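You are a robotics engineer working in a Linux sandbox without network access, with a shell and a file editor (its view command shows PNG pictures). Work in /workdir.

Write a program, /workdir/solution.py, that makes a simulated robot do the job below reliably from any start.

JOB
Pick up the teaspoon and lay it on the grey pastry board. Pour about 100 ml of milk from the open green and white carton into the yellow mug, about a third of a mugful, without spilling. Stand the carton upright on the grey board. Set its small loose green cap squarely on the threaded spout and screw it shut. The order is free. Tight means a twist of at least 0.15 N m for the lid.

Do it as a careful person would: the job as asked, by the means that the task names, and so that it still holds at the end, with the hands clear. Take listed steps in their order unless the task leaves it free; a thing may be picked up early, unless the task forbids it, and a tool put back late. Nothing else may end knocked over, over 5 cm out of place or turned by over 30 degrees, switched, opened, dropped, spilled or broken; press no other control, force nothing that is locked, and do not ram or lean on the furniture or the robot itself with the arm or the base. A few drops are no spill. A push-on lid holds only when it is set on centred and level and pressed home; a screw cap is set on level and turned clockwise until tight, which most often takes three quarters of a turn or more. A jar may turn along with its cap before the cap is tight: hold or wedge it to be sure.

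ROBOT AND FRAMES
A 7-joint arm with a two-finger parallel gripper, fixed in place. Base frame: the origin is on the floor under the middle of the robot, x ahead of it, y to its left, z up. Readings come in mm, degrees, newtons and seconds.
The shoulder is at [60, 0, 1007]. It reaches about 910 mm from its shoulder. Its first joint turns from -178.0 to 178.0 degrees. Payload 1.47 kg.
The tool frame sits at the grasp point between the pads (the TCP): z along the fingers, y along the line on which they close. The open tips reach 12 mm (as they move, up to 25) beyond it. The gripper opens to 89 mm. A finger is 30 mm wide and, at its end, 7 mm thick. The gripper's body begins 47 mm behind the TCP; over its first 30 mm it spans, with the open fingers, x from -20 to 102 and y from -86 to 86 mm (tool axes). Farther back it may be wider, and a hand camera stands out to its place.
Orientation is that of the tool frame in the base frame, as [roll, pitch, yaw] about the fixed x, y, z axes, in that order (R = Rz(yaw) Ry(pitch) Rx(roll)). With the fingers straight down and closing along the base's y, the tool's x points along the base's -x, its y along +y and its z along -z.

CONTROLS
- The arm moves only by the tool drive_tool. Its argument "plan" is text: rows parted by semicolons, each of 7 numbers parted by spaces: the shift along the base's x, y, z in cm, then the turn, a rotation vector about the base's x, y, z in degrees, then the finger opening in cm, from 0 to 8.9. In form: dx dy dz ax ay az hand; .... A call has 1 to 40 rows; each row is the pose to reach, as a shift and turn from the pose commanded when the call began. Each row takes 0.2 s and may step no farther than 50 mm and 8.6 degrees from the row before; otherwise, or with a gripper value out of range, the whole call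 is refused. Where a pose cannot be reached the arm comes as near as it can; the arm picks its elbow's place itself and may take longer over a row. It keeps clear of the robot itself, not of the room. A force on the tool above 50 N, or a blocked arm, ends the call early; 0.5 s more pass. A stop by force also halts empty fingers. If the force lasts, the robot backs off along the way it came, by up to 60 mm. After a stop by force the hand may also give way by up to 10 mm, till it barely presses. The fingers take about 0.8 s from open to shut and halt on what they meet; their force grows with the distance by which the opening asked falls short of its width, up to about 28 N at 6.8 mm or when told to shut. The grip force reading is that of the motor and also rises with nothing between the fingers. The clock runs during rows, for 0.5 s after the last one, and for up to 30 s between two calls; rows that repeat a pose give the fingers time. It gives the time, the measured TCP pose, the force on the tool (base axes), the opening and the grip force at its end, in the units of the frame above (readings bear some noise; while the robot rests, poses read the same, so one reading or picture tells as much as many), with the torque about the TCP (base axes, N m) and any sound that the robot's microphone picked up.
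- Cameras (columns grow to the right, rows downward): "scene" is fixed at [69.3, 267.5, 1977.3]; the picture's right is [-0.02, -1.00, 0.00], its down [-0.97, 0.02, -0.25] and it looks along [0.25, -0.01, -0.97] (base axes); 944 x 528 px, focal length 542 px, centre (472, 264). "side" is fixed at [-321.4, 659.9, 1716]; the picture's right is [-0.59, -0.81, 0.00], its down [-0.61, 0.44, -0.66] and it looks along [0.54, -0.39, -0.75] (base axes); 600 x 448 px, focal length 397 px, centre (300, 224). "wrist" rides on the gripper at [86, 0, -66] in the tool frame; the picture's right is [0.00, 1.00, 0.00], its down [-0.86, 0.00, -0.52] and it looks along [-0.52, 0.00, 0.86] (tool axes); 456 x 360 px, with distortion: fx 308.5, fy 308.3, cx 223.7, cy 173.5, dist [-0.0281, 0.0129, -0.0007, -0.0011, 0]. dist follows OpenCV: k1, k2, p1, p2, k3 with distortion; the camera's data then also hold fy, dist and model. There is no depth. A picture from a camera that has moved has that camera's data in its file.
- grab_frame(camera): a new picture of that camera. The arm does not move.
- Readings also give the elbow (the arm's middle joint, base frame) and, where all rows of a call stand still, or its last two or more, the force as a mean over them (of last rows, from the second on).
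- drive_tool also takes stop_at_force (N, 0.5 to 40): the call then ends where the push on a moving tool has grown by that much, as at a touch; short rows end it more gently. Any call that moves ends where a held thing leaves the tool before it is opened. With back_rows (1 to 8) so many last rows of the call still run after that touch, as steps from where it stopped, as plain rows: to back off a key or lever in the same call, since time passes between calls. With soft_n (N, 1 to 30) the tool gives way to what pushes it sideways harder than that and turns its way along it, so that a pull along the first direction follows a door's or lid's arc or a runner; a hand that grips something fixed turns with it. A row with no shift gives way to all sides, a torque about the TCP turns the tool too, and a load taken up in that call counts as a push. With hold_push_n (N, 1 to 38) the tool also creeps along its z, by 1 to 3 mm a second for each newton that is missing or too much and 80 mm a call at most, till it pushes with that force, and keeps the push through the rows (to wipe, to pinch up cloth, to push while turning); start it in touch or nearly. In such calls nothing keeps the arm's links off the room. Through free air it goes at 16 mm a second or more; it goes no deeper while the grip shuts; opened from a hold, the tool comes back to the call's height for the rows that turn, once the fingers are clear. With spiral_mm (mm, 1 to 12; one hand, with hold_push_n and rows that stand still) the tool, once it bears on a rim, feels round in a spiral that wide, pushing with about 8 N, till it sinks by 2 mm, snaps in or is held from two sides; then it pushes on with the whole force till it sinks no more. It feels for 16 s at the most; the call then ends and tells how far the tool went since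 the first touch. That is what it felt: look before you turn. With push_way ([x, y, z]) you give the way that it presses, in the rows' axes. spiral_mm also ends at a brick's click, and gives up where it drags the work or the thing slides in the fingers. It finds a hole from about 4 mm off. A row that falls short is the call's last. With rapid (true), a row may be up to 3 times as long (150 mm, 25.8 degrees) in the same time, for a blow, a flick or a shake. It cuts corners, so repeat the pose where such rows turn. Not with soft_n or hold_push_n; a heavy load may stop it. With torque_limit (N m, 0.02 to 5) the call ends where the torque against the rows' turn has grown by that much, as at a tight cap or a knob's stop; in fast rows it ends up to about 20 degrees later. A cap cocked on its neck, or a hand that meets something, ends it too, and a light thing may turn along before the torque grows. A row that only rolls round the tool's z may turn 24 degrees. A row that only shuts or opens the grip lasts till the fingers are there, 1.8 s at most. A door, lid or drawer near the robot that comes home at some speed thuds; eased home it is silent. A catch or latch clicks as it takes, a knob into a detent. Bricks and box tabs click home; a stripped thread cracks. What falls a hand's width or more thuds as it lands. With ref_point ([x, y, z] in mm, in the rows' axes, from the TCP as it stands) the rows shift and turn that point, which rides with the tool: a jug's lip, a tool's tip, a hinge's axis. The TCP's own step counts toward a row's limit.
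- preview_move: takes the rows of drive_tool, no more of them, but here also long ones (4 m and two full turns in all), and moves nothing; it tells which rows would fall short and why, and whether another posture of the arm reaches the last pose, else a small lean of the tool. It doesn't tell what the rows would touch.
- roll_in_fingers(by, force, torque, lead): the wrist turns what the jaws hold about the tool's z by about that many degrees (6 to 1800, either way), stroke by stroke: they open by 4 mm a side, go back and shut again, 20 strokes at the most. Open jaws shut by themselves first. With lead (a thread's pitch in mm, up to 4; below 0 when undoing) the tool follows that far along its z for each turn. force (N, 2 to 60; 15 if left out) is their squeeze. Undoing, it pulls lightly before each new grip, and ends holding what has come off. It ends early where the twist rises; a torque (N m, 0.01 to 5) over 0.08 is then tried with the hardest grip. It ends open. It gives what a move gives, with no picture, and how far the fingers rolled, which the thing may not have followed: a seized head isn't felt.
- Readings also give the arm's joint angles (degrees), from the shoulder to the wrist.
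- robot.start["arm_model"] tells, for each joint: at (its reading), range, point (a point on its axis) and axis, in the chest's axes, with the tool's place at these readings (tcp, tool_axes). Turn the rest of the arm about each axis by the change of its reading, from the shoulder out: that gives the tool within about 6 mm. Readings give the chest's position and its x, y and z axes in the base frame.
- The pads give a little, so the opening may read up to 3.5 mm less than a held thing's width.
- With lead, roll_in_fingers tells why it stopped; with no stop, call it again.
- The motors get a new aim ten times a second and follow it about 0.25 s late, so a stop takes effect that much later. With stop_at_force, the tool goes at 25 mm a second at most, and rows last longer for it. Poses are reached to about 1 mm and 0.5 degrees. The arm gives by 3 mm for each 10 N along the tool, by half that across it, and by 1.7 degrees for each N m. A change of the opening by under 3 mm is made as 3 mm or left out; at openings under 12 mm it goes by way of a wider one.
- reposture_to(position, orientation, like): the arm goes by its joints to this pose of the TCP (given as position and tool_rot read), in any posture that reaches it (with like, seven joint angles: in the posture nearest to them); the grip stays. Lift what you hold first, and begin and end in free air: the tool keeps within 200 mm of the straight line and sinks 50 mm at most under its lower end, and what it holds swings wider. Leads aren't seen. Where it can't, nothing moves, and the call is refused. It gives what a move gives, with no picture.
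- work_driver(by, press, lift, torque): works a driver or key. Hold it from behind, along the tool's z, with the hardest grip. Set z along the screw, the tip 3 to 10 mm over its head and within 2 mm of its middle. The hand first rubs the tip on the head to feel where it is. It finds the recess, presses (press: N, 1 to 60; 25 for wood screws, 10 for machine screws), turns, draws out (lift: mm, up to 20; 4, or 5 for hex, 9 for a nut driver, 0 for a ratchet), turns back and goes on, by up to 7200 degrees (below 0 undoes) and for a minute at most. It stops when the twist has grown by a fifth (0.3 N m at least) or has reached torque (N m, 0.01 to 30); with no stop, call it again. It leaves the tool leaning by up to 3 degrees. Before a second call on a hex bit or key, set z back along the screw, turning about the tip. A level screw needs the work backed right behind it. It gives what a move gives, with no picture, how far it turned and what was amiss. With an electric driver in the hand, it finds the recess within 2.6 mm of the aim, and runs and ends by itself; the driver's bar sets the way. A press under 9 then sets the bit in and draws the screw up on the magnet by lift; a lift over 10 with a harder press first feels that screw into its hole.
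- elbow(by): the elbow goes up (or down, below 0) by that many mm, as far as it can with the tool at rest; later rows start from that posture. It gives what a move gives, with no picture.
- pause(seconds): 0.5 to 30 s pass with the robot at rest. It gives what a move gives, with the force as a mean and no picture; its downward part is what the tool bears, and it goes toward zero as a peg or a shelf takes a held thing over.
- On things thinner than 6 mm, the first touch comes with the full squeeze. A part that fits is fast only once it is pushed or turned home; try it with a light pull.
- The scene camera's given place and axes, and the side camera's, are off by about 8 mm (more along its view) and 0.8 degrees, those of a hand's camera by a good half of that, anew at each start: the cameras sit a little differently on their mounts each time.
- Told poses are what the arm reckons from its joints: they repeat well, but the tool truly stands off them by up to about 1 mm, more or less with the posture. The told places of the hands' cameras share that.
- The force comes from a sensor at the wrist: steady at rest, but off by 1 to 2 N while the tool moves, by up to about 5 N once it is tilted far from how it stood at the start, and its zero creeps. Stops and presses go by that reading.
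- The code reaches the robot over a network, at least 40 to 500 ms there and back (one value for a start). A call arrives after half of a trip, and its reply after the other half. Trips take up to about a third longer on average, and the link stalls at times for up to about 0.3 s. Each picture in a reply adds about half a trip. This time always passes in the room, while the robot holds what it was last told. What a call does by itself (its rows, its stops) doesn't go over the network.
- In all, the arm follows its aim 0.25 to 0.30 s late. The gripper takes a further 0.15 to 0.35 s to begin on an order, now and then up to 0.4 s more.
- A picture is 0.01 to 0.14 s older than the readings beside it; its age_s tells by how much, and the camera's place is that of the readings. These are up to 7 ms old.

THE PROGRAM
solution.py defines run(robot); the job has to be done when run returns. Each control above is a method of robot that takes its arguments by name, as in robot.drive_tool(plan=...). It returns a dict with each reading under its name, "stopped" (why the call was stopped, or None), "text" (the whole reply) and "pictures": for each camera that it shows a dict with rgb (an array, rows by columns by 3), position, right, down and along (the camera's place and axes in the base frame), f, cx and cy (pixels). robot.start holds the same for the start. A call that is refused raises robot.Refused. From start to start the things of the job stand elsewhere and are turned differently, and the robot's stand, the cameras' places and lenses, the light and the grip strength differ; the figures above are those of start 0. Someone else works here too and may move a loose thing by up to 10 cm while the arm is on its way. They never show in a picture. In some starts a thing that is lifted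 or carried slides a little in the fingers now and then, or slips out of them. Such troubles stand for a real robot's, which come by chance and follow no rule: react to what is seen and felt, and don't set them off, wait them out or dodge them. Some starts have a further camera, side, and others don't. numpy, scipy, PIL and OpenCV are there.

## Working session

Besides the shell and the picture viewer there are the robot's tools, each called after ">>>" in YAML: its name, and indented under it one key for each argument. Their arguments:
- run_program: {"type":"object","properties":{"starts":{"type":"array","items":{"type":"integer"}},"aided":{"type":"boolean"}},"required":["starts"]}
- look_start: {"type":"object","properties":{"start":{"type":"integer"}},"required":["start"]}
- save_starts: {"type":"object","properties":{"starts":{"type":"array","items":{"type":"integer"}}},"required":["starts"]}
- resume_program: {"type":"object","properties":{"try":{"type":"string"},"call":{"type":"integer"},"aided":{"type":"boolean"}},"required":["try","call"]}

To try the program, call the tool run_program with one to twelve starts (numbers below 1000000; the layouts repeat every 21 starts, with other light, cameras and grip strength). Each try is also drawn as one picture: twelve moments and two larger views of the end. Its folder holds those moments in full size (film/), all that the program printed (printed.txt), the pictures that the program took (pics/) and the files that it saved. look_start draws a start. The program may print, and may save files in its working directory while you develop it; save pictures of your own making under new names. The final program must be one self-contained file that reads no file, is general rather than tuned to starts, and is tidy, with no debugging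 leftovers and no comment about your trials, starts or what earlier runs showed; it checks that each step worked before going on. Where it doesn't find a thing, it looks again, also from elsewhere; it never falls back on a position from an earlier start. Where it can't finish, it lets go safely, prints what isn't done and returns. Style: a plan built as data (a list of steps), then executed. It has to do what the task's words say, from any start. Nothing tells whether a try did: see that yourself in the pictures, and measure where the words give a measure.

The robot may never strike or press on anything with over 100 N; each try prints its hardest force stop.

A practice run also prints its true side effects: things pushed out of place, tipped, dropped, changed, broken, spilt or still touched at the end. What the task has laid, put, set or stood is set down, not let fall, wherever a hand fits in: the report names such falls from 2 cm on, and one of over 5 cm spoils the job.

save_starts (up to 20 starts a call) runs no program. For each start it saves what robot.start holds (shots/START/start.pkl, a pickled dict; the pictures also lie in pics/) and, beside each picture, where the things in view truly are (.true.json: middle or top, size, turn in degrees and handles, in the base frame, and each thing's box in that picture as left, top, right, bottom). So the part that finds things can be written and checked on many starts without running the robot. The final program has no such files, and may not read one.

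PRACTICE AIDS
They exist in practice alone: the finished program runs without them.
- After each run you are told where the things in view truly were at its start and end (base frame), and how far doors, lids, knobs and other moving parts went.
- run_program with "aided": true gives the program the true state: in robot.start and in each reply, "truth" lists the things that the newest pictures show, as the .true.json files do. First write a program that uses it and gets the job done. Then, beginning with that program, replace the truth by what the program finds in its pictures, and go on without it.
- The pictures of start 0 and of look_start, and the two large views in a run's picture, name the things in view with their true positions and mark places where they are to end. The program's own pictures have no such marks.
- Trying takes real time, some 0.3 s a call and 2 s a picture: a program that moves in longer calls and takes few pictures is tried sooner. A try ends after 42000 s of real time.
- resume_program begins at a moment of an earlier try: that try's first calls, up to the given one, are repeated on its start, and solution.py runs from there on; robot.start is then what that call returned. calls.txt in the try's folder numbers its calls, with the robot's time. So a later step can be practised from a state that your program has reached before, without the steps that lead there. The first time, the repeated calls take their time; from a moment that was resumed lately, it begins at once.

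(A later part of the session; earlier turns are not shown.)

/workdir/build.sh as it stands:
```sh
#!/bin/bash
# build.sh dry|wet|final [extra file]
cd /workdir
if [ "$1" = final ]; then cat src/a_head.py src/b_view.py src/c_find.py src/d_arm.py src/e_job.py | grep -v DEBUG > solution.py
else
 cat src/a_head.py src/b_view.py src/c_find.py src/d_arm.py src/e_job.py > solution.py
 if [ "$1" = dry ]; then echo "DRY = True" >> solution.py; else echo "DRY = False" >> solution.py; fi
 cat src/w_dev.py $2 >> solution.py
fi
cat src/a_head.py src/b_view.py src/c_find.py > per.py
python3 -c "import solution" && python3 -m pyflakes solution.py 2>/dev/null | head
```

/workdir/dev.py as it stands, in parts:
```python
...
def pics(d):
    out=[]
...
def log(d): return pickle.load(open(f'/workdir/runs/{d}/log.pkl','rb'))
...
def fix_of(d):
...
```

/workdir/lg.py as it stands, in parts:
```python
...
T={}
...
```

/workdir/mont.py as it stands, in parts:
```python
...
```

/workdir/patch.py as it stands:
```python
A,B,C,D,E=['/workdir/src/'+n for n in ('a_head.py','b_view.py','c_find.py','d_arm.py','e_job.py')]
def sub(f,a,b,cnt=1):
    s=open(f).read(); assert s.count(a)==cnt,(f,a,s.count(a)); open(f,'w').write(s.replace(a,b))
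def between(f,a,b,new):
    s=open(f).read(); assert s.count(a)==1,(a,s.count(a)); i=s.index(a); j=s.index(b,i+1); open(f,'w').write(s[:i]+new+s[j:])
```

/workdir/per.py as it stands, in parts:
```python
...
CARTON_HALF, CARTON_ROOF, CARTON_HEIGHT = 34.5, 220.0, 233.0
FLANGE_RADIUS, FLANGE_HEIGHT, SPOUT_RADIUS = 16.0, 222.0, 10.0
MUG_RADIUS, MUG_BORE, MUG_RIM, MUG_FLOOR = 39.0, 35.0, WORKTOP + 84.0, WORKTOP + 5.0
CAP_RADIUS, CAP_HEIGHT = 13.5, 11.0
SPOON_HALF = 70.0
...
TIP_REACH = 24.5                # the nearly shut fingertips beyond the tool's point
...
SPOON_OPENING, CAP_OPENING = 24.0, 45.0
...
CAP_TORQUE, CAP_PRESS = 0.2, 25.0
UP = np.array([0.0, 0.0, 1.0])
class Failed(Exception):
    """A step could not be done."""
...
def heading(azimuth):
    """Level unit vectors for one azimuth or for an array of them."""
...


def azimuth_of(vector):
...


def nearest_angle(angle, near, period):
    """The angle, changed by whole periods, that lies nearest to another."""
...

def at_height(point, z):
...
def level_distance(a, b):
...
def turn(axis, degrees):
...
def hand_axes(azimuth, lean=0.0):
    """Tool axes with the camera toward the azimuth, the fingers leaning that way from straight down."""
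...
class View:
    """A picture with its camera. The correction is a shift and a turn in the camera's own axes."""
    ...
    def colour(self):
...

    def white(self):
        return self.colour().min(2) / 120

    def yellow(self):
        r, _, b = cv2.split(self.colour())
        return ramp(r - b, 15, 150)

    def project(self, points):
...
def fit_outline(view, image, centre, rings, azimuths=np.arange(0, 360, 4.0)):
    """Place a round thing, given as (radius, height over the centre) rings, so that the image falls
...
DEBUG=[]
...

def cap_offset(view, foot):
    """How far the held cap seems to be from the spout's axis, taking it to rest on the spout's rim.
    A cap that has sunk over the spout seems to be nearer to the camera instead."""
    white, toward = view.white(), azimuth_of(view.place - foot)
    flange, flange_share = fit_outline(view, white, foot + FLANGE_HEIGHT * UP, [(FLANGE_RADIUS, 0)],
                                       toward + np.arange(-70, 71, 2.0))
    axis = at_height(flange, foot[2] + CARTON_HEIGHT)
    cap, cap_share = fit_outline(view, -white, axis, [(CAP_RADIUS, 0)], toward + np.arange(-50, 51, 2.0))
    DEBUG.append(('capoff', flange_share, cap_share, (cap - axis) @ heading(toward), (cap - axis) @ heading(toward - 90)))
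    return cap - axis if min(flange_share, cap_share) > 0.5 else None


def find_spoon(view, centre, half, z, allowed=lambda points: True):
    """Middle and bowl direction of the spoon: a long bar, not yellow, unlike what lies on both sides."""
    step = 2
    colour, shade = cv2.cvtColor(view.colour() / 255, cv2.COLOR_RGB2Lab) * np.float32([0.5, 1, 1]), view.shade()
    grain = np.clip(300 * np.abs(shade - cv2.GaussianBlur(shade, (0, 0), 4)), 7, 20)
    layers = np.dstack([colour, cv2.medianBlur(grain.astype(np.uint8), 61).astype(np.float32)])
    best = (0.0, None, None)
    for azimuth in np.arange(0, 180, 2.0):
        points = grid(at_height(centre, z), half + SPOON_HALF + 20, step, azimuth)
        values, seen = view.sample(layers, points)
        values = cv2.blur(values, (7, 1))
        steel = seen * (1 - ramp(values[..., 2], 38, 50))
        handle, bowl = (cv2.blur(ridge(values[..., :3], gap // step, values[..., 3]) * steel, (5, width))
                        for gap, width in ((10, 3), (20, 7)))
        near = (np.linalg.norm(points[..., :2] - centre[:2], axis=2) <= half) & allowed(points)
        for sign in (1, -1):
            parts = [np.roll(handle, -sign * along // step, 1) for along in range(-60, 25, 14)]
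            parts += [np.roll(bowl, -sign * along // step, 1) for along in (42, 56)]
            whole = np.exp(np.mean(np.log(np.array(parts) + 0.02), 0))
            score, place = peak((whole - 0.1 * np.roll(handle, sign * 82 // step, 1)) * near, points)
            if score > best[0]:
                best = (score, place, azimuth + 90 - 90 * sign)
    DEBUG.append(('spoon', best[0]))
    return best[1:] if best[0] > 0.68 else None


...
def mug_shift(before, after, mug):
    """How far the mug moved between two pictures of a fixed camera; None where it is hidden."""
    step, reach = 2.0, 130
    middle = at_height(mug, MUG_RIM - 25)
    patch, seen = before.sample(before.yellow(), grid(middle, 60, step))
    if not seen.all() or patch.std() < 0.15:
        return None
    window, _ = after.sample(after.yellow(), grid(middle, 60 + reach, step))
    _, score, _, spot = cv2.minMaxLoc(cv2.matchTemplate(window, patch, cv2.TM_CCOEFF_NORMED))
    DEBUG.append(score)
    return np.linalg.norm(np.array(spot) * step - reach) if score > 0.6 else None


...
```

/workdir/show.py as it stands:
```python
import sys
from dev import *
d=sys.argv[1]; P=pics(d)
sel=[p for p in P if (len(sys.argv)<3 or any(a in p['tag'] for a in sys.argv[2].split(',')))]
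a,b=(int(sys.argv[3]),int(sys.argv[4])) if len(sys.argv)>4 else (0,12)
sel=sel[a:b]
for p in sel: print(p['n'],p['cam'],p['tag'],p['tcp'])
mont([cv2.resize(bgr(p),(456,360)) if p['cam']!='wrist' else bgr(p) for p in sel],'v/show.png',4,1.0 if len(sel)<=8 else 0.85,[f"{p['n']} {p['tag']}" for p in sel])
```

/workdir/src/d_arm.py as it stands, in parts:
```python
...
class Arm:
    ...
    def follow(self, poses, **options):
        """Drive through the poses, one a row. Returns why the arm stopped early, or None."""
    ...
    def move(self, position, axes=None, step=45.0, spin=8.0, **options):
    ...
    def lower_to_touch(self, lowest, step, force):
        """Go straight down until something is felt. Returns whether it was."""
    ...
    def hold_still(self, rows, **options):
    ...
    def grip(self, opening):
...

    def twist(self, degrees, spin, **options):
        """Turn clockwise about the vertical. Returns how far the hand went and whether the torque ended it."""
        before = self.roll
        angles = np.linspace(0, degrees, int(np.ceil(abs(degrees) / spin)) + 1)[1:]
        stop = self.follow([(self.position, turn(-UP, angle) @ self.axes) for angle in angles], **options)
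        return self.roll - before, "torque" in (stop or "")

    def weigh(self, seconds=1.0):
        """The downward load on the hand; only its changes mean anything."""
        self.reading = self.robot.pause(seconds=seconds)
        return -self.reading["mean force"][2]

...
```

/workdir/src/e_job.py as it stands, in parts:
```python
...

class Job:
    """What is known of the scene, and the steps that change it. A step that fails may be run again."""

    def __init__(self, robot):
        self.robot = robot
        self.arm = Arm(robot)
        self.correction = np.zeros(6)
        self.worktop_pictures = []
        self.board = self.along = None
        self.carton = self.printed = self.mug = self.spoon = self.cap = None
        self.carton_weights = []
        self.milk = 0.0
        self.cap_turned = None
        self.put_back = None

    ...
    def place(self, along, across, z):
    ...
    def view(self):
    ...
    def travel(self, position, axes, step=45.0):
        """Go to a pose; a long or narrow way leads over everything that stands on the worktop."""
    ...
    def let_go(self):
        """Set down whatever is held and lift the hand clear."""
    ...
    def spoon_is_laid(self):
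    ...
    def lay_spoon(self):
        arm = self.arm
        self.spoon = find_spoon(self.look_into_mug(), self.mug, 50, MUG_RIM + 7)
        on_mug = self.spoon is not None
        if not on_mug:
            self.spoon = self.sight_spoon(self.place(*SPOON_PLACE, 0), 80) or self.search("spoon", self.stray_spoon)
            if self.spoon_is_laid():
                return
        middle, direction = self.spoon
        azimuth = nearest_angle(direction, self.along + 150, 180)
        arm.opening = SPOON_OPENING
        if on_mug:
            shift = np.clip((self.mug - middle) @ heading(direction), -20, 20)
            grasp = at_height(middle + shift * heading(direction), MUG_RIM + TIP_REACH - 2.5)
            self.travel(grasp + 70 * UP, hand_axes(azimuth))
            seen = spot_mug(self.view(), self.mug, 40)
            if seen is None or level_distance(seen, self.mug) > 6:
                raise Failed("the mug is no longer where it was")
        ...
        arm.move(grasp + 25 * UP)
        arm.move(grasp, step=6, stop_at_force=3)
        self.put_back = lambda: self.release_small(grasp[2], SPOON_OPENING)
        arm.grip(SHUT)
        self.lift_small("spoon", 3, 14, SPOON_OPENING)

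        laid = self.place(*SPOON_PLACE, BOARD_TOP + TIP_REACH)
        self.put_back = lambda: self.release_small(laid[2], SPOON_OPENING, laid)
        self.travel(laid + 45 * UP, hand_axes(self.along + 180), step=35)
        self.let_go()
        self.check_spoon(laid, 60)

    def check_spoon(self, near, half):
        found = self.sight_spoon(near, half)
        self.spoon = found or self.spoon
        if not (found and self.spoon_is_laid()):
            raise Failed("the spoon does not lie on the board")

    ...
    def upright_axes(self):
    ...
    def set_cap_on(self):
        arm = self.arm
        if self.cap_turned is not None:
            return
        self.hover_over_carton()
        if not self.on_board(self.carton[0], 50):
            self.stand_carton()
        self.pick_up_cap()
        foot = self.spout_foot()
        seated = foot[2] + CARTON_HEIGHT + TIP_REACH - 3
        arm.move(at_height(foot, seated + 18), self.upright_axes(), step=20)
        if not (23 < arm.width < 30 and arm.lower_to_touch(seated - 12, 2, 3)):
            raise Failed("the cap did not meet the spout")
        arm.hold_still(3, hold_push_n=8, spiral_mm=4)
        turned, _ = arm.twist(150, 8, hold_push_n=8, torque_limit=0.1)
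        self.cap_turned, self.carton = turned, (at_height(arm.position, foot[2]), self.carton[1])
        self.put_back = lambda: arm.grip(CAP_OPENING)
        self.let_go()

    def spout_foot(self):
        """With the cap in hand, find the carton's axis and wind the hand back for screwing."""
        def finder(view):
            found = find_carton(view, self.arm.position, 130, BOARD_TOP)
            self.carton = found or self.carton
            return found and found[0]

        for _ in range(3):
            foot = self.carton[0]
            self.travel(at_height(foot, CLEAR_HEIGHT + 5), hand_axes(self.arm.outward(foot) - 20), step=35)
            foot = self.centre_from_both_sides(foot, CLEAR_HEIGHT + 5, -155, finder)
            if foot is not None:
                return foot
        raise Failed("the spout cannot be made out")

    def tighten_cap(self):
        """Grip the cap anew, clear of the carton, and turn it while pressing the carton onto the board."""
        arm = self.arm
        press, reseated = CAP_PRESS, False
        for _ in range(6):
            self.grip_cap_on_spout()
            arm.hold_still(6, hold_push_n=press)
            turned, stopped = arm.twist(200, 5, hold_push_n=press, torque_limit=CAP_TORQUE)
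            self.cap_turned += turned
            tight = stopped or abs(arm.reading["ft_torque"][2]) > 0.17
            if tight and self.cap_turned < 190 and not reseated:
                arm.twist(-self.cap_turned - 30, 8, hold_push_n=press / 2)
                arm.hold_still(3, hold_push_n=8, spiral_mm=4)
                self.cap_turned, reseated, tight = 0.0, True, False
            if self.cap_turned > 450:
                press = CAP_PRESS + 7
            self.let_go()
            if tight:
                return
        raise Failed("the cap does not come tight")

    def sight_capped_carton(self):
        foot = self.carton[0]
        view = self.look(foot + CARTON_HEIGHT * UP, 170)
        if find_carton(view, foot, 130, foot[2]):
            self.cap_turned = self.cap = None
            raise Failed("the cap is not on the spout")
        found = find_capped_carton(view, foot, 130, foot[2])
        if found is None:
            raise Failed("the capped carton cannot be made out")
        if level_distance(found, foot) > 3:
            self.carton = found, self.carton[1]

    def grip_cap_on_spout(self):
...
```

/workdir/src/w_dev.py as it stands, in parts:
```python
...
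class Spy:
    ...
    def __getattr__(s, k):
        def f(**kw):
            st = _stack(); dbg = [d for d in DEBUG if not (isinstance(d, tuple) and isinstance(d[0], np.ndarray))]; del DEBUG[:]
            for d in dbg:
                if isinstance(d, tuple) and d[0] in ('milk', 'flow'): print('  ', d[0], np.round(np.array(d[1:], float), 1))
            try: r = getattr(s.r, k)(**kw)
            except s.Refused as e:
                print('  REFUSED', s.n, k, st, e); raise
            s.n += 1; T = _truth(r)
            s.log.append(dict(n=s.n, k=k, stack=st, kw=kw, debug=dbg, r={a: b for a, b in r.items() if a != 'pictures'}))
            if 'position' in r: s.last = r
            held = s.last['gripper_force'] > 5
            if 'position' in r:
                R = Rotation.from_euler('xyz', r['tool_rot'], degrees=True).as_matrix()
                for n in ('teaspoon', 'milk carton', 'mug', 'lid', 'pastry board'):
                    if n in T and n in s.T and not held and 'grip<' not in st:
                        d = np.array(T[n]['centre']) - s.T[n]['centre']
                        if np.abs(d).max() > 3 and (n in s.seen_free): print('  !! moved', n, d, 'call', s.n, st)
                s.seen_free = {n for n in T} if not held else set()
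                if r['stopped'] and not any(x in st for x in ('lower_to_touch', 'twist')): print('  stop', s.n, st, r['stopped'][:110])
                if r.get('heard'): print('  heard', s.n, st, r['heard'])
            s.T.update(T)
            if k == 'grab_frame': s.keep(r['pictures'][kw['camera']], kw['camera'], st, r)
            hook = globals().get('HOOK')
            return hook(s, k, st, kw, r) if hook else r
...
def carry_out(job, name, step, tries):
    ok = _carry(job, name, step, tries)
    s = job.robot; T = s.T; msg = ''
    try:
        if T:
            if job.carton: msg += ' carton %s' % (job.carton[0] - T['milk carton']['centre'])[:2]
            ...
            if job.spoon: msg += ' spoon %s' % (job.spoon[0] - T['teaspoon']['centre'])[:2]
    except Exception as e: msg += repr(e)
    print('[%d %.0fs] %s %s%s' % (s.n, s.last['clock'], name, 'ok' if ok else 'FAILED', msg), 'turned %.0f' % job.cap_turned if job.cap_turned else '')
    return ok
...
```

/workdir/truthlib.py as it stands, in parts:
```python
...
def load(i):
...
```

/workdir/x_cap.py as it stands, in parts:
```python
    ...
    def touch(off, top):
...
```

```bash
cd /workdir; python3 - <<'EOF'
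from dev import *
for s in [1,2,3,5,7,8,9,10,11]:
    L=log(f'015_start{s}'); out=[]
    for l in L:
        if l['stack'].startswith(('lower_to_touch<set_cap_on','twist','hold_still<tighten')):
            r=l['r']; T={t['name']:t for t in r['truth']}; a,b=T['lid'],T['milk carton']
            out.append('%s J%.0f dz%d rel%d box%d F%.0f tq%.2f %s'%(l['stack'][:3],r['joint angles'][6],a['centre'][2]-b['centre'][2],(b['yaw']-a['yaw'])%360,b['yaw'],r['wrist_force'][2],r['ft_torque'][2],(r['stopped'] or '')[15:17]))
    print(s,' | '.join(out))
EOF
python3 lg.py 015_start2 72 84; python3 show.py 015_start2 "run<pour" 0 8
```

```text
1 low J-143 dz117 rel23 box-116 F0 tq-0.02 11 | twi J-6 dz115 rel172 box-114 F8 tq0.01  | hol J-50 dz116 rel172 box-114 F26 tq0.03  | twi J48 dz114 rel284 box-114 F0 tq0.00 24
2 low J-153 dz117 rel252 box67 F0 tq-0.01 12 | twi J-6 dz116 rel39 box67 F8 tq0.01  | hol J-98 dz115 rel39 box67 F25 tq0.01  | twi J19 dz114 rel152 box62 F1 tq-0.02 25
3 low J-124 dz123 rel57 box155 F0 tq0.01 9: | twi J0 dz116 rel199 box147 F9 tq0.03  | hol J-55 dz116 rel199 box147 F26 tq0.03  | twi J55 dz114 rel331 box144 F1 tq0.00 28
5 low J-132 dz122 rel71 box-160 F0 tq0.01 12 | twi J-4 dz117 rel219 box-162 F6 tq0.03  | hol J-73 dz116 rel219 box-162 F26 tq0.00  | twi J60 dz114 rel356 box-167 F0 tq-0.01 32
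7 low J-153 dz123 rel64 box-115 F0 tq0.01 8: | twi J-6 dz115 rel213 box-117 F8 tq0.02  | hol J-96 dz116 rel213 box-117 F26 tq0.01  | twi J46 dz115 rel340 box-129 F-0 tq-0.01 31
8 low J-156 dz117 rel246 box65 F0 tq0.00 10 | twi J-6 dz116 rel35 box64 F8 tq0.01  | hol J-100 dz115 rel35 box64 F26 tq0.01  | twi J18 dz115 rel146 box56 F0 tq-0.03 25
9 low J-152 dz117 rel68 box-117 F0 tq-0.02 12 | twi J-6 dz115 rel217 box-115 F6 tq-0.01  | hol J-96 dz115 rel217 box-115 F25 tq0.03  | twi J18 dz115 rel330 box-118 F1 tq-0.01 24
10 low J-153 dz122 rel245 box64 F0 tq-0.02 11 | twi J-5 dz115 rel35 box65 F8 tq0.01  | hol J-98 dz116 rel34 box64 F26 tq0.00  | twi J12 dz114 rel146 box63 F0 tq-0.02 23
11 low J-152 dz118 rel247 box63 F-0 tq0.01 11 | twi J-5 dz115 rel37 box62 F9 tq0.03  | hol J-97 dz116 rel37 box62 F25 tq-0.03  | twi J17 dz115 rel146 box55 F-0 tq0.00 24
72 move<run<pour_milk [282.3 347.7 957. ] F[-0.2 -0.2  0.9] tz0.03 w88.8 J7 153 
73 move<run<pour_milk [323.7 328.7 957.2] F[-0.4 -0.4  1.1] tz0.08 w88.8 J7 152 
74 weigh<run<pour_milk [323.6 328.9 957.1] F[-0.1 -0.3  0.8] tz0.05 w88.8 J7 152 
75 hold_still<grip<run [323.6 329.5 957. ] F[-0.5  0.3  0.9] tz0.05 w66.4 J7 152 
76 view<run<pour_milk  
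77 move<run<pour_milk [ 323.7  328.3 1002.2] F[-0.1 -0.5 -3.6] tz0.06 w66.4 J7 146 
78 weigh<run<pour_milk [ 323.7  328.5 1002.1] F[-0.3 -0.2 -3.4] tz0.04 w66.4 J7 146 
79 view<track<run  
80 move<run<pour_milk [ 492.9   81.6 1030. ] F[-0.3  0.  -3.2] tz0.03 w66.4 J7 140 0.00
81 run<pour_milk  
82 move<right_carton<stand_again [ 324.2  330.3 1030.4] F[ 0.2 -0.3 -2.9] tz0.01 w66.4 J7 141 1.00
83 move<right_carton<stand_again [ 322.8  328.3 1001.6] F[ 0.  -0.5 -3.4] tz0.07 w66.4 J7 145 
84 view<stand_again<let_go  
70 scene run<pour_milk [227.5, 371.2, 956.5]
71 side run<pour_milk [227.5, 371.2, 956.5]
76 wrist view<run<pour_milk [323.6, 329.5, 957.0]
79 wrist view<track<run<pour_milk [323.7, 328.5, 1002.1]
81 scene run<pour_milk [492.9, 81.6, 1030.0]
101 scene run<pour_milk [226.8, 371.0, 957.1]
102 side run<pour_milk [226.8, 371.0, 957.1]
107 wrist view<run<pour_milk [322.6, 329.8, 957.0]
```

View /workdir/v/show.png

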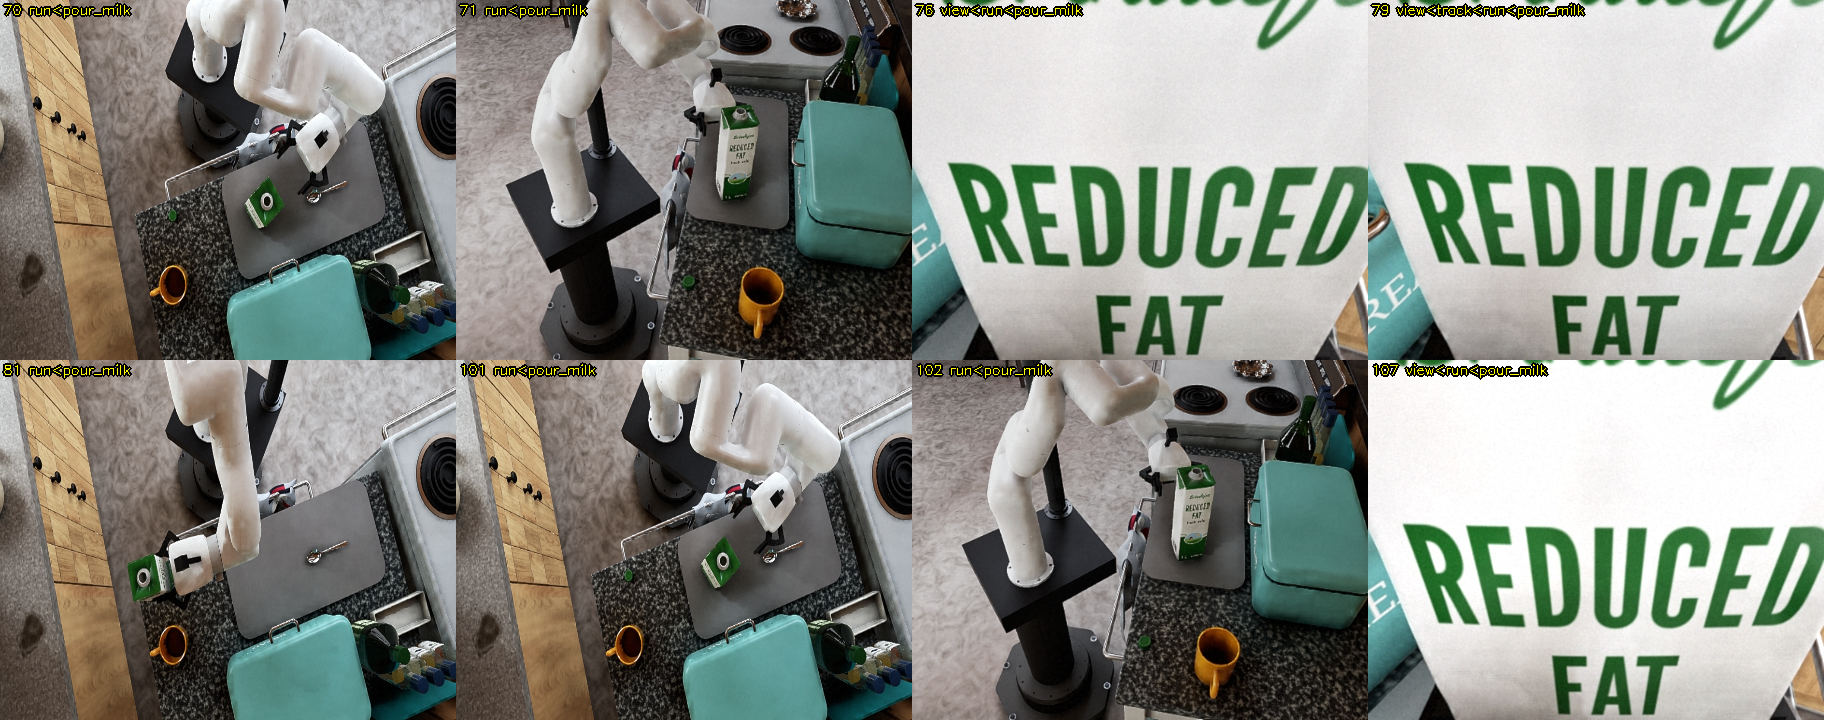

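```bash
cd /workdir; python3 - <<'EOF'
from patch import *
sub(B,'''    def white(self):
        return self.colour().min(2) / 120
''','''    def white(self):
        return self.colour().min(2) / 120

    def colourless(self):
        r, g, b = cv2.split(self.colour())
        return ((r + b) / 2 - g) / 35
''')
between(C,'def cap_offset','def find_spoon','''def cap_offset(view, foot):
    """How far the held cap seems to be from the spout's axis, taking it to rest on the spout's rim,
    and whether that is how a cap looks that has sunk over the spout."""
    toward = azimuth_of(view.place - foot)
    for image in (view.colourless(), view.white()):
        flange, flange_share = fit_outline(view, image, foot + FLANGE_HEIGHT * UP, [(FLANGE_RADIUS, -0.7)],
                                           toward + np.arange(-70, 71, 2.0))
        axis = at_height(flange, foot[2] + CARTON_HEIGHT)
        cap, cap_share = fit_outline(view, -image, axis, [(CAP_RADIUS, 0)], toward + np.arange(-50, 51, 2.0))
        DEBUG.append(('capoff', flange_share, cap_share, (cap - axis) @ heading(toward), (cap - axis) @ heading(toward - 90)))
        if min(flange_share, cap_share) > 0.5:
            sunk = axis + (view.place - axis) * CAP_SINK / (view.place[2] - axis[2] + CAP_SINK)
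            return cap - axis, level_distance(cap, sunk) < 1.2
    return None, False


''')
sub(A,'CAP_RADIUS, CAP_HEIGHT = 13.5, 11.0','CAP_RADIUS, CAP_HEIGHT, CAP_SINK = 13.5, 11.0, 4.7')
sub(C,'''    _, score, _, spot = cv2.minMaxLoc(cv2.matchTemplate(window, patch, cv2.TM_CCOEFF_NORMED))
    DEBUG.append(score)
    return np.linalg.norm(np.array(spot) * step - reach) if score > 0.6 else None
''','''    misfit, _, spot, _ = cv2.minMaxLoc(cv2.matchTemplate(window, patch, cv2.TM_SQDIFF) / np.sum(patch ** 2))
    DEBUG.append(('mugshift', misfit, np.linalg.norm(np.array(spot) * step - reach)))
    return np.linalg.norm(np.array(spot) * step - reach) if misfit < 0.4 else None
''')
between(D,'    def twist','    def weigh','''    def twist(self, degrees, spin, press, torque):
        """Turn clockwise about the vertical under a press, and ease the press off again.
        Returns how far the hand went and whether the turn met that torque."""
        self.hold_still(5, hold_push_n=press)
        axes, roll = self.axes, self.roll
        angles = np.linspace(0, degrees, int(np.ceil(abs(degrees) / spin)) + 1)[1:]
        stop = self.follow([(self.position, turn(-UP, angle) @ axes) for angle in angles],
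                           hold_push_n=press, torque_limit=torque)
        resisted = "torque" in (stop or "") or abs(self.reading["ft_torque"][2]) > 0.9 * torque
        turned = nearest_angle(azimuth_of(axes[:, 1]) - azimuth_of(self.axes[:, 1]), self.roll - roll, 360)
        if not stop:
            self.hold_still(8, hold_push_n=1)
        return turned, resisted

''')
between(E,'        foot = self.spout_foot()\n','    def spout_foot','''        foot = self.spout_foot()
        self.seat_cap(foot)
        self.cap_turned, self.carton = 0.0, (at_height(arm.position, foot[2]), self.carton[1])
        self.put_back = lambda: arm.grip(CAP_OPENING)
        self.cap_turned += arm.twist(150, 8, press=8, torque=0.1)[0]
        self.let_go()

    def seat_cap(self, foot):
        """Touch the spout lightly and correct by what the camera sees, until the cap sinks over it."""
        arm = self.arm
        axes = self.upright_axes()
        on_flange = foot[2] + FLANGE_HEIGHT + TIP_REACH
        centred = at_height(foot, on_flange + 27)
        for aim in CAP_AIMS:
            arm.move(centred + axes[:, :2] @ aim, axes, step=12)
            if not (23 < arm.width < 30 and arm.lower_to_touch(on_flange - 3, 2, 3)):
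                raise Failed("the cap did not meet the spout")
            offset, sunk = cap_offset(self.view(), foot)
            if sunk:
                return
            touched = arm.position
            arm.move(touched + 7 * UP, step=10)
            if touched[2] < on_flange + 5:
                raise Failed("the cap has slid up in the fingers")
            centred = at_height(centred if offset is None else touched - offset, touched[2] + 7)
        raise Failed("the cap does not go over the spout")

''')
between(E,'    def tighten_cap','    def sight_capped_carton','''    def tighten_cap(self):
        """Grip the cap anew, clear of the carton, and turn it while pressing the carton onto the board.
        A cap that binds early is turned back until it sits square."""
        reseated = False
        for _ in range(6):
            self.grip_cap_on_spout()
            press = CAP_PRESS + (7 if self.cap_turned > 450 else 0)
            turned, tight = self.arm.twist(200, 5, press, CAP_TORQUE)
            self.cap_turned += turned
            if tight and self.cap_turned < 190 and not reseated:
                self.arm.twist(-self.cap_turned - 30, 8, press / 2, 2 * CAP_TORQUE)
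                self.cap_turned, reseated, tight = 0.0, True, False
            self.let_go()
            if tight:
                return
        raise Failed("the cap does not come tight")

''')
sub(E,'''

class Job:''','''
# Where the cap is aimed at each touch, from the spout's axis as it was last seen, along the tool's x and y.
CAP_AIMS = [(-1.5, 0)] + 3 * [(0, 0), (0, 0), (-0.5, 0), (0.5, 0), (0, 0.5), (0, -0.5)]


class Job:''')
sub(E,'''        self.carton_weights = []
        self.milk = 0.0
''','''        self.spoon_set_down = False
        self.carton_weights = []
        self.milk = 0.0
''')
sub(E,'''            if self.spoon_is_laid():
                return
        middle, direction = self.spoon
''','''            if self.spoon_set_down and self.spoon_is_laid():
                return
        self.spoon_set_down = False
        middle, direction = self.spoon
''')
sub(E,'''        self.travel(laid + 45 * UP, hand_axes(self.along + 180), step=35)
        self.let_go()
''','''        self.travel(laid + 30 * UP, hand_axes(self.along + 180), step=35)
        self.spoon_set_down = arm.width > 2
        self.let_go()
''')
sub(E,'''        if not (found and self.spoon_is_laid()):
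            raise Failed("the spoon does not lie on the board")''','''        if not (found and self.spoon_set_down and self.spoon_is_laid()):
            raise Failed("the spoon has not been laid on the board")''')
EOF
sed -i "s/d\[0\] in ('milk', 'flow'): print('  ', d\[0\], np.round(np.array(d\[1:\], float), 1))/d[0] in (('flow', 'milk') if not DRY else ()): print('  ', d[0], np.round(np.array(d[1:], float), 1))\n                if isinstance(d, tuple) and d[0] == 'capoff': print('   capoff z%.1f %.2f %.2f | %.2f %.2f' % (s.last['position'][2], *d[1:]))/" src/w_dev.py
python3 - <<'EOF'
import re
s=open('/workdir/src/w_dev.py').read()
s=s.replace("    print('[%d %.0fs] %s %s%s'","    if not ok or name in ('check the result',): print('[%d %.0fs] %s %s%s'")
open('/workdir/src/w_dev.py','w').write(s)
EOF
./build.sh dry; python3 - <<'EOF'
from dev import *
import per
from per import *
for d in ('017_start6','018_start7','019_start3'):
    O=pickle.load(open(f'runs/{d}/touch.pkl','rb')); fx=fix_of('015_'+d.split('_')[1]); a=b=''
    for o in O:
        off,s=cap_offset(View(o['pic'],fx),at_height(o['pos'],852)); a+='S' if s else '.' if off is not None else '?'; b+='S' if o['T']['lid']['centre'][2]-o['T']['milk carton']['centre'][2]<120 else '.'
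    print(a);print(b)
for s in [1,2,3,4,5,6,7,8,9,10,11,13]:
    P=[p for p in pics(f'015_start{s}') if p['cam']=='scene' and 'run<' in p['tag']]; T=P[0]['truth']['mug']
    print(s,mug_shift(View(P[0]),View(P[1]),at_height(np.array(T['centre'])-19.5*heading(T['yaw']),929)),'%.2f'%per.DEBUG[-1][1],end='; ')
EOF
```

```text
...S.S...SS...S..S....S...S..SS
...S.S...SS...S..S....S...S..SS
..SS....SS.....S.SS......SS...S
..SS....SS.....S.SS......SS...S
...SS...S.S.....S...S..........
...SS...S.S.....S...S..........
1 0.0 0.02; 2 0.0 0.03; 3 0.0 0.02; 4 0.0 0.03; 5 2.8284271247461903 0.11; 6 0.0 0.02; 7 2.0 0.04; 8 0.0 0.03; 9 0.0 0.01; 10 0.0 0.01; 11 0.0 0.01; 13 0.0 0.02; 
```

>>> run_program:
  starts: [4,6,12,13,15,16,17,18,19,20,21,22]
  aided: true

```text
start 4: the program ran to its end; ended at 315 s after 149 calls; force stops 0; side effects: none; picture: runs/020_start4/film.png
truly, at the start (base frame, mm): teaspoon middle [597.0, 174.0, 935.0], turned -45.0 degrees; pastry board middle [240.0, 445.0, 848.0], turned -45.0 degrees; milk carton middle [682.0, 284.0, 961.0], turned 149.0 degrees; mug middle [611.0, 160.0, 887.0], turned -45.0 degrees; bread box lid middle [509.0, 530.0, 983.0], turned to -0.0 degrees (shut 0.0, open 92.0)
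truly, at the end (base frame, mm): teaspoon middle [192.0, 504.0, 859.0], turned -46.0 degrees; pastry board middle [240.0, 446.0, 848.0], turned -45.0 degrees; milk carton middle [333.0, 330.0, 968.0], turned 40.0 degrees; mug middle [611.0, 160.0, 887.0], turned -45.0 degrees; lid middle [333.0, 330.0, 1083.0], turned -113.0 degrees; bread box lid middle [509.0, 530.0, 983.0], turned to -0.0 degrees (shut 0.0, open 92.0)
truly, parts that move: bread box lid turns from 0 (shut) to 92 (open) degrees: -0 at the start, -0 to -0 on the way, -0 at the end; wine cart drawer slides from 0 (shut) to 328 (open) mm: 0 at the start, 0 to 0 on the way, 0 at the end
milk in the mug: about 100 ml
   capoff z1111.0 0.94 1.00 | -3.52 0.06
   capoff z1106.7 0.83 1.00 | 3.49 0.01
[149 315s] check the result ok carton [2.3 0.4] mug [ 1.8 -1. ] spoon [-2.4  3. ] turned 288
all done

start 6: the program ran to its end; ended at 371 s after 147 calls; force stops 0; side effects: none; picture: runs/020_start6/film.png
truly, at the start (base frame, mm): teaspoon middle [597.0, 174.0, 935.0], turned -45.0 degrees; pastry board middle [240.0, 446.0, 848.0], turned -45.0 degrees; milk carton middle [460.0, 208.0, 961.0], turned 30.0 degrees; mug middle [611.0, 160.0, 887.0], turned -45.0 degrees; lid middle [474.0, 92.0, 850.0], turned -45.0 degrees
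truly, at the end (base frame, mm): teaspoon middle [194.0, 503.0, 859.0], turned -46.0 degrees; pastry board middle [240.0, 446.0, 848.0], turned -45.0 degrees; milk carton middle [332.0, 325.0, 968.0], turned 64.0 degrees; mug middle [654.0, 215.0, 887.0], turned -37.0 degrees; lid middle [332.0, 325.0, 1083.0], turned -85.0 degrees; bread box lid middle [509.0, 530.0, 983.0], turned to -0.0 degrees (shut 0.0, open 92.0)
truly, parts that move: bread box lid turns from 0 (shut) to 92 (open) degrees: -0 at the start, -0 to -0 on the way, -0 at the end; wine cart drawer slides from 0 (shut) to 328 (open) mm: 0 at the start, 0 to 0 on the way, 0 at the end
  !! moved mug [39. 49.  0.] call 93 move<travel<look<pour_milk
milk in the mug: about 100 ml
   capoff z1111.7 0.85 1.00 | -2.62 0.67
   capoff z1107.4 0.73 1.00 | 3.71 0.14
[147 370s] check the result ok carton [-1.  -0.9] mug [-40.9 -52.4] spoon [0.5 9.2] turned 263
all done

start 12: the program ran to its end; ended at 357 s after 170 calls; force stops 0; side effects: none; picture: runs/020_start12/film.png
truly, at the start (base frame, mm): teaspoon middle [597.0, 174.0, 935.0], turned -45.0 degrees; pastry board middle [240.0, 446.0, 848.0], turned -45.0 degrees; milk carton middle [624.0, 292.0, 961.0], turned -166.0 degrees; mug middle [611.0, 160.0, 887.0], turned -45.0 degrees; bread box lid middle [509.0, 530.0, 983.0], turned to -0.0 degrees (shut 0.0, open 92.0); lid middle [474.0, 92.0, 850.0], turned -45.0 degrees
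truly, at the end (base frame, mm): teaspoon middle [196.0, 496.0, 860.0], turned -46.0 degrees; pastry board middle [240.0, 446.0, 848.0], turned -45.0 degrees; milk carton middle [326.0, 321.0, 968.0], turned -116.0 degrees; mug middle [611.0, 160.0, 887.0], turned -45.0 degrees; lid middle [326.0, 321.0, 1083.0], turned -91.0 degrees; bread box lid middle [509.0, 530.0, 983.0], turned to -0.0 degrees (shut 0.0, open 92.0)
truly, parts that move: bread box lid turns from 0 (shut) to 92 (open) degrees: -0 at the start, -0 to -0 on the way, -0 at the end; wine cart drawer slides from 0 (shut) to 328 (open) mm: 0 at the start, 0 to 0 on the way, 0 at the end
lay the spoon on the board: the hand did not get where it was sent (out of reach)
lay the spoon on the board: the hand did not get where it was sent (out of reach)
  heard 45 move<travel<look<look_into_mug<lay_spoon thud
milk in the mug: about 100 ml
   capoff z1111.0 1.00 1.00 | -2.38 0.59
   capoff z1111.0 1.00 1.00 | 0.39 0.44
   capoff z1106.5 0.86 1.00 | 3.10 0.06
[170 357s] check the result ok carton [-0.4 -0.2] mug [ 0.2 -1.7] spoon [1.8 2.3] turned 260
all done

start 13: the program ran to its end; ended at 313 s after 145 calls; force stops 0; side effects: none; picture: runs/020_start13/film.png
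truly, at the start (base frame, mm): teaspoon middle [597.0, 174.0, 935.0], turned -45.0 degrees; pastry board middle [240.0, 446.0, 848.0], turned -45.0 degrees; milk carton middle [434.0, 197.0, 961.0], turned 115.0 degrees; mug middle [611.0, 160.0, 887.0], turned -45.0 degrees; lid middle [474.0, 92.0, 850.0], turned -45.0 degrees
truly, at the end (base frame, mm): teaspoon middle [192.0, 502.0, 859.0], turned -45.0 degrees; pastry board middle [240.0, 446.0, 848.0], turned -45.0 degrees; milk carton middle [337.0, 328.0, 968.0], turned -2.0 degrees; mug middle [611.0, 160.0, 887.0], turned -45.0 degrees; lid middle [337.0, 328.0, 1083.0], turned -157.0 degrees; bread box lid middle [509.0, 530.0, 983.0], turned to -0.0 degrees (shut 0.0, open 92.0)
truly, parts that move: bread box lid turns from 0 (shut) to 92 (open) degrees: -0 at the start, -0 to -0 on the way, -0 at the end; wine cart drawer slides from 0 (shut) to 328 (open) mm: 0 at the start, 0 to 0 on the way, 0 at the end
milk in the mug: about 100 ml
   capoff z1110.6 0.94 1.00 | -3.97 -0.17
   capoff z1106.3 0.72 1.00 | 3.65 -0.02
[145 313s] check the result ok carton [ 2.2 -0.4] mug [ 1.7 -0.4] spoon [-2.2  5.1] turned 332
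all done

start 15: the program ran to its end; ended at 299 s after 145 calls; force stops 0; side effects: none; picture: runs/020_start15/film.png
truly, at the start (base frame, mm): teaspoon middle [633.0, 138.0, 935.0], turned -45.0 degrees; pastry board middle [276.0, 410.0, 848.0], turned -45.0 degrees; milk carton middle [443.0, 132.0, 961.0], turned -150.0 degrees; mug middle [646.0, 125.0, 887.0], turned -45.0 degrees
truly, at the end (base frame, mm): teaspoon middle [230.0, 468.0, 859.0], turned -48.0 degrees; pastry board middle [276.0, 410.0, 848.0], turned -45.0 degrees; milk carton middle [361.0, 293.0, 968.0], turned -129.0 degrees; mug middle [646.0, 125.0, 887.0], turned -45.0 degrees; lid middle [361.0, 293.0, 1083.0], turned -98.0 degrees; bread box lid middle [544.0, 495.0, 983.0], turned to -0.0 degrees (shut 0.0, open 92.0)
truly, parts that move: bread box lid turns from 0 (shut) to 92 (open) degrees: -0 at the start, -0 to -0 on the way, -0 at the end; wine cart drawer slides from 0 (shut) to 328 (open) mm: 0 at the start, 0 to 0 on the way, 0 at the end
milk in the mug: about 100 ml
   capoff z1110.9 0.96 1.00 | -0.60 0.78
   capoff z1106.4 0.77 1.00 | 2.98 0.10
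[145 299s] check the result ok carton [-0.6 -0.2] mug [ 0.4 -0.5] spoon [-5.   3.8] turned 273
all done

start 16: the program ran to its end; ended at 336 s after 146 calls; force stops 0; side effects: none; picture: runs/020_start16/film.png
truly, at the start (base frame, mm): teaspoon middle [597.0, 174.0, 935.0], turned -45.0 degrees; pastry board middle [240.0, 446.0, 848.0], turned -45.0 degrees; milk carton middle [457.0, 197.0, 961.0], turned -86.0 degrees; mug middle [611.0, 160.0, 887.0], turned -45.0 degrees; lid middle [474.0, 92.0, 850.0], turned -45.0 degrees
truly, at the end (base frame, mm): teaspoon middle [194.0, 498.0, 859.0], turned -47.0 degrees; pastry board middle [240.0, 446.0, 848.0], turned -45.0 degrees; milk carton middle [330.0, 325.0, 968.0], turned -127.0 degrees; mug middle [611.0, 160.0, 887.0], turned -45.0 degrees; lid middle [330.0, 325.0, 1083.0], turned -97.0 degrees; bread box lid middle [509.0, 530.0, 983.0], turned to -0.0 degrees (shut 0.0, open 92.0)
truly, parts that move: bread box lid turns from 0 (shut) to 92 (open) degrees: -0 at the start, -0 to -0 on the way, -0 at the end; wine cart drawer slides from 0 (shut) to 328 (open) mm: 0 at the start, 0 to 0 on the way, 0 at the end
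milk in the mug: about 100 ml
   capoff z1111.5 1.00 1.00 | -1.34 0.51
   capoff z1107.0 0.76 1.00 | 3.35 -0.03
[146 336s] check the result ok carton [ 0.5 -0.3] mug [0.2 0.1] spoon [-3.2  5.1] turned 275
all done

start 17: the program ran to its end; ended at 322 s after 149 calls; force stops 0; side effects: none; picture: runs/020_start17/film.png
truly, at the start (base frame, mm): teaspoon middle [597.0, 174.0, 935.0], turned -45.0 degrees; pastry board middle [240.0, 445.0, 848.0], turned -45.0 degrees; milk carton middle [418.0, 185.0, 961.0], turned -68.0 degrees; mug middle [611.0, 160.0, 887.0], turned -45.0 degrees; lid middle [474.0, 92.0, 850.0], turned -45.0 degrees
truly, at the end (base frame, mm): teaspoon middle [193.0, 502.0, 859.0], turned -47.0 degrees; pastry board middle [241.0, 446.0, 848.0], turned -45.0 degrees; milk carton middle [329.0, 328.0, 968.0], turned -120.0 degrees; mug middle [611.0, 160.0, 887.0], turned -45.0 degrees; lid middle [329.0, 328.0, 1083.0], turned -91.0 degrees; bread box lid middle [509.0, 530.0, 983.0], turned to -0.0 degrees (shut 0.0, open 92.0)
truly, parts that move: bread box lid turns from 0 (shut) to 92 (open) degrees: -0 at the start, -0 to -0 on the way, -0 at the end; wine cart drawer slides from 0 (shut) to 328 (open) mm: 0 at the start, 0 to 0 on the way, 0 at the end
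milk in the mug: about 100 ml
   capoff z1110.8 1.00 1.00 | -2.67 -0.91
   capoff z1106.5 0.76 1.00 | 3.08 0.00
[149 322s] check the result ok carton [-0.9 -0.1] mug [ 1.9 -0.6] spoon [-0.8  1.8] turned 266
all done

start 18: the program ran to its end; ended at 472 s after 264 calls; force stops 0; side effects: none; picture: runs/020_start18/film.png
truly, at the start (base frame, mm): teaspoon middle [633.0, 138.0, 935.0], turned -45.0 degrees; pastry board middle [276.0, 410.0, 848.0], turned -45.0 degrees; milk carton middle [436.0, 127.0, 961.0], turned 58.0 degrees; mug middle [646.0, 125.0, 887.0], turned -45.0 degrees
truly, at the end (base frame, mm): teaspoon middle [235.0, 469.0, 859.0], turned -48.0 degrees; pastry board middle [276.0, 410.0, 848.0], turned -45.0 degrees; milk carton middle [362.0, 282.0, 968.0], turned 59.0 degrees; mug middle [646.0, 125.0, 887.0], turned -45.0 degrees; lid middle [362.0, 282.0, 1083.0], turned 125.0 degrees; bread box lid middle [544.0, 495.0, 983.0], turned to -0.0 degrees (shut 0.0, open 92.0)
truly, parts that move: bread box lid turns from 0 (shut) to 92 (open) degrees: -0 at the start, -0 to -0 on the way, -0 at the end; wine cart drawer slides from 0 (shut) to 328 (open) mm: 0 at the start, 0 to 0 on the way, 0 at the end
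milk in the mug: about 100 ml
   capoff z1114.3 1.00 1.00 | -3.02 0.80
   capoff z1109.9 0.80 1.00 | 3.01 0.10
   capoff z1114.4 0.92 1.00 | -3.94 0.40
   capoff z1109.9 0.80 1.00 | 2.92 0.14
   capoff z1114.3 1.00 1.00 | -3.07 0.39
   capoff z1109.9 0.79 1.00 | 3.07 0.18
   capoff z1114.5 1.00 1.00 | -2.05 1.21
   capoff z1110.0 0.79 1.00 | 2.87 0.19
   capoff z1114.2 0.92 1.00 | -3.69 0.30
   capoff z1109.7 0.82 1.00 | 2.87 0.29
   capoff z1114.2 1.00 1.00 | -4.26 0.24
   capoff z1109.7 0.82 1.00 | 2.95 0.26
   capoff z1114.4 1.00 1.00 | -4.36 -1.07
   capoff z1109.7 0.82 1.00 | 3.07 0.28
   capoff z1114.1 1.00 1.00 | -4.46 0.15
   capoff z1109.7 0.83 1.00 | 3.01 0.28
   capoff z1114.3 1.00 1.00 | -3.18 0.77
   capoff z1109.7 0.80 1.00 | 3.07 0.23
   capoff z1114.2 1.00 1.00 | -4.60 0.32
screw the cap on: the cap does not go over the spout
   capoff z1108.7 0.86 1.00 | -2.00 0.17
   capoff z1104.3 0.70 1.00 | 3.18 0.15
   capoff z1108.9 0.87 1.00 | -3.58 -0.68
   capoff z1104.3 0.68 1.00 | 3.26 0.05
[264 472s] check the result ok carton [-0.9 -0.4] mug [1.5 0.4] spoon [-3.4  4.1] turned 262
all done

start 19: the program ran to its end; ended at 326 s after 150 calls; force stops 0; side effects: none; picture: runs/020_start19/film.png
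truly, at the start (base frame, mm): teaspoon middle [668.0, 174.0, 935.0], turned -45.0 degrees; pastry board middle [311.0, 446.0, 848.0], turned -45.0 degrees; milk carton middle [770.0, 270.0, 961.0], turned 112.0 degrees; mug middle [681.0, 160.0, 887.0], turned -45.0 degrees
truly, at the end (base frame, mm): teaspoon middle [270.0, 505.0, 859.0], turned -49.0 degrees; pastry board middle [311.0, 446.0, 848.0], turned -45.0 degrees; milk carton middle [400.0, 328.0, 968.0], turned 56.0 degrees; mug middle [681.0, 160.0, 887.0], turned -45.0 degrees; lid middle [400.0, 328.0, 1083.0], turned -95.0 degrees; bread box lid middle [579.0, 530.0, 983.0], turned to -0.0 degrees (shut 0.0, open 92.0)
truly, parts that move: bread box lid turns from 0 (shut) to 92 (open) degrees: -0 at the start, -0 to -0 on the way, -0 at the end; wine cart drawer slides from 0 (shut) to 328 (open) mm: 0 at the start, 0 to 0 on the way, 0 at the end
milk in the mug: about 100 ml
   capoff z1110.7 1.00 1.00 | -3.58 -0.91
   capoff z1106.3 0.75 1.00 | 3.45 0.11
[150 326s] check the result ok carton [1.  0.6] mug [2.6 0.4] spoon [-2.1  1.7] turned 267
all done

start 20: the program ran to its end; ended at 189 s after 69 calls; force stops 0; side effects: none; picture: runs/020_start20/film.png
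truly, at the start (base frame, mm): teaspoon middle [597.0, 174.0, 935.0], turned -45.0 degrees; pastry board middle [240.0, 446.0, 848.0], turned -45.0 degrees; milk carton middle [663.0, 251.0, 961.0], turned -76.0 degrees; mug middle [611.0, 160.0, 887.0], turned -45.0 degrees
truly, at the end (base frame, mm): teaspoon middle [200.0, 501.0, 859.0], turned -48.0 degrees; pastry board middle [240.0, 446.0, 848.0], turned -45.0 degrees; milk carton middle [330.0, 315.0, 968.0], turned -120.0 degrees; mug middle [611.0, 160.0, 887.0], turned -45.0 degrees; lid middle [474.0, 92.0, 850.0], turned -45.0 degrees; bread box lid middle [509.0, 530.0, 983.0], turned to -0.0 degrees (shut 0.0, open 92.0); slice of bread middle [551.0, 487.0, 856.0]
truly, parts that move: bread box lid turns from 0 (shut) to 92 (open) degrees: -0 at the start, -0 to -0 on the way, -0 at the end; wine cart drawer slides from 0 (shut) to 328 (open) mm: 0 at the start, 0 to 0 on the way, 0 at the end
  !! moved milk carton [-1.  0. -4.] call 35 move<lay_spoon
  stop 35 move<lay_spoon stopped in row 2: the arm was blocked (forearm on something outside); the commanded pose is now the measured o
lay the spoon on the board: the hand did not get where it was sent (stopped in row 2: the arm was blocked (forearm on something outside); the commanded pose is now the measured one)
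  !! moved milk carton [1. 0. 4.] call 36 move<rise<let_go
  stop 41 move<lay_spoon stopped in row 2: the arm was blocked (forearm on something outside); the commanded pose is now the measured o
lay the spoon on the board: the hand did not get where it was sent (stopped in row 2: the arm was blocked (forearm on something outside); the commanded pose is now the measured one)
  !! moved milk carton [-2.  0. -4.] call 47 move<lay_spoon
  !! moved milk carton [ 2. -1.  4.] call 48 move<lay_spoon
  stop 48 move<lay_spoon stopped in row 5: the arm was blocked (forearm on something outside); the commanded pose is now the measured o
lay the spoon on the board: the hand did not get where it was sent (stopped in row 5: the arm was blocked (forearm on something outside); the commanded pose is now the measured one)
lay the spoon on the board: the hand did not get where it was sent (out of reach)
  stop 68 move<travel<look<look_into_mug<lay_spoon stopped in row 4: the arm was blocked (forearm on something outside); the commanded pose is now the measured o
lay the spoon on the board: the hand did not get where it was sent (stopped in row 4: the arm was blocked (forearm on something outside); the commanded pose is now the measured one)
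[69 189s] lay the spoon on the board FAILED carton [-0.4  0.4] mug [-0.6 -1.3] spoon [ 396.6 -328.5] 
not done: lay the spoon on the board; pour the milk; screw the cap on; check the result

start 21: the program ran to its end; ended at 339 s after 161 calls; force stops 0; side effects: none; picture: runs/020_start21/film.png
truly, at the start (base frame, mm): teaspoon middle [562.0, 209.0, 935.0], turned -45.0 degrees; pastry board middle [205.0, 481.0, 848.0], turned -45.0 degrees; milk carton middle [475.0, 321.0, 961.0], turned 50.0 degrees; mug middle [575.0, 196.0, 887.0], turned -45.0 degrees; bread box lid middle [473.0, 566.0, 983.0], turned to -0.0 degrees (shut 0.0, open 92.0); lid middle [438.0, 127.0, 850.0], turned -45.0 degrees; bread box middle [474.0, 566.0, 902.0], turned -45.0 degrees; slice of bread middle [516.0, 523.0, 856.0]
truly, at the end (base frame, mm): teaspoon middle [158.0, 536.0, 859.0], turned -46.0 degrees; pastry board middle [205.0, 481.0, 848.0], turned -45.0 degrees; milk carton middle [308.0, 355.0, 968.0], turned 56.0 degrees; mug middle [575.0, 196.0, 887.0], turned -45.0 degrees; lid middle [308.0, 355.0, 1083.0], turned -91.0 degrees; bread box lid middle [473.0, 566.0, 983.0], turned to -0.0 degrees (shut 0.0, open 92.0)
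truly, parts that move: bread box lid turns from 0 (shut) to 92 (open) degrees: -0 at the start, -0 to -0 on the way, -0 at the end; wine cart drawer slides from 0 (shut) to 328 (open) mm: 0 at the start, 0 to 0 on the way, 0 at the end
  stop 18 move<stand_carton stopped in row 7: the held thing left the tool; the commanded pose is now the measured one
stand the carton on the board: the carton did not come up
milk in the mug: about 100 ml
   capoff z1111.1 0.94 1.00 | -3.08 0.27
   capoff z1106.5 0.75 1.00 | 3.23 0.02
[161 339s] check the result ok carton [0.5 2. ] mug [2.2 0.4] spoon [-3.4  5.8] turned 272
all done

start 22: the program ran to its end; ended at 419 s after 191 calls; force stops 0; side effects: none; picture: runs/020_start22/film.png
truly, at the start (base frame, mm): teaspoon middle [597.0, 174.0, 935.0], turned -45.0 degrees; pastry board middle [240.0, 446.0, 848.0], turned -45.0 degrees; milk carton middle [426.0, 197.0, 961.0], turned -62.0 degrees; mug middle [611.0, 160.0, 887.0], turned -45.0 degrees; lid middle [474.0, 92.0, 850.0], turned -45.0 degrees
truly, at the end (base frame, mm): teaspoon middle [196.0, 500.0, 859.0], turned -48.0 degrees; pastry board middle [240.0, 446.0, 848.0], turned -45.0 degrees; milk carton middle [332.0, 330.0, 968.0], turned -125.0 degrees; mug middle [611.0, 160.0, 887.0], turned -45.0 degrees; lid middle [332.0, 330.0, 1083.0], turned -93.0 degrees; bread box lid middle [509.0, 530.0, 983.0], turned to -0.0 degrees (shut 0.0, open 92.0)
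truly, parts that move: bread box lid turns from 0 (shut) to 92 (open) degrees: -0 at the start, -0 to -0 on the way, -0 at the end; wine cart drawer slides from 0 (shut) to 328 (open) mm: 0 at the start, 0 to 0 on the way, 0 at the end
  stop 40 move<travel<lay_spoon stopped in row 7: the held thing left the tool; the commanded pose is now the measured one
lay the spoon on the board: the hand did not get where it was sent (stopped in row 7: the held thing left the tool; the commanded pose is now the measured one)
lay the spoon on the board: the spoon is not in the fingers
  stop 68 lift_small<lay_spoon stopped in row 6: the held thing left the tool; the commanded pose is now the measured one
lay the spoon on the board: the spoon is not in the fingers
milk in the mug: about 100 ml
   capoff z1108.3 1.00 1.00 | -0.55 0.80
   capoff z1103.8 0.77 1.00 | 3.86 0.05
[191 419s] check the result ok carton [-0.7  0.4] mug [0.4 0.4] spoon [-1.   3.6] turned 271
all done
```

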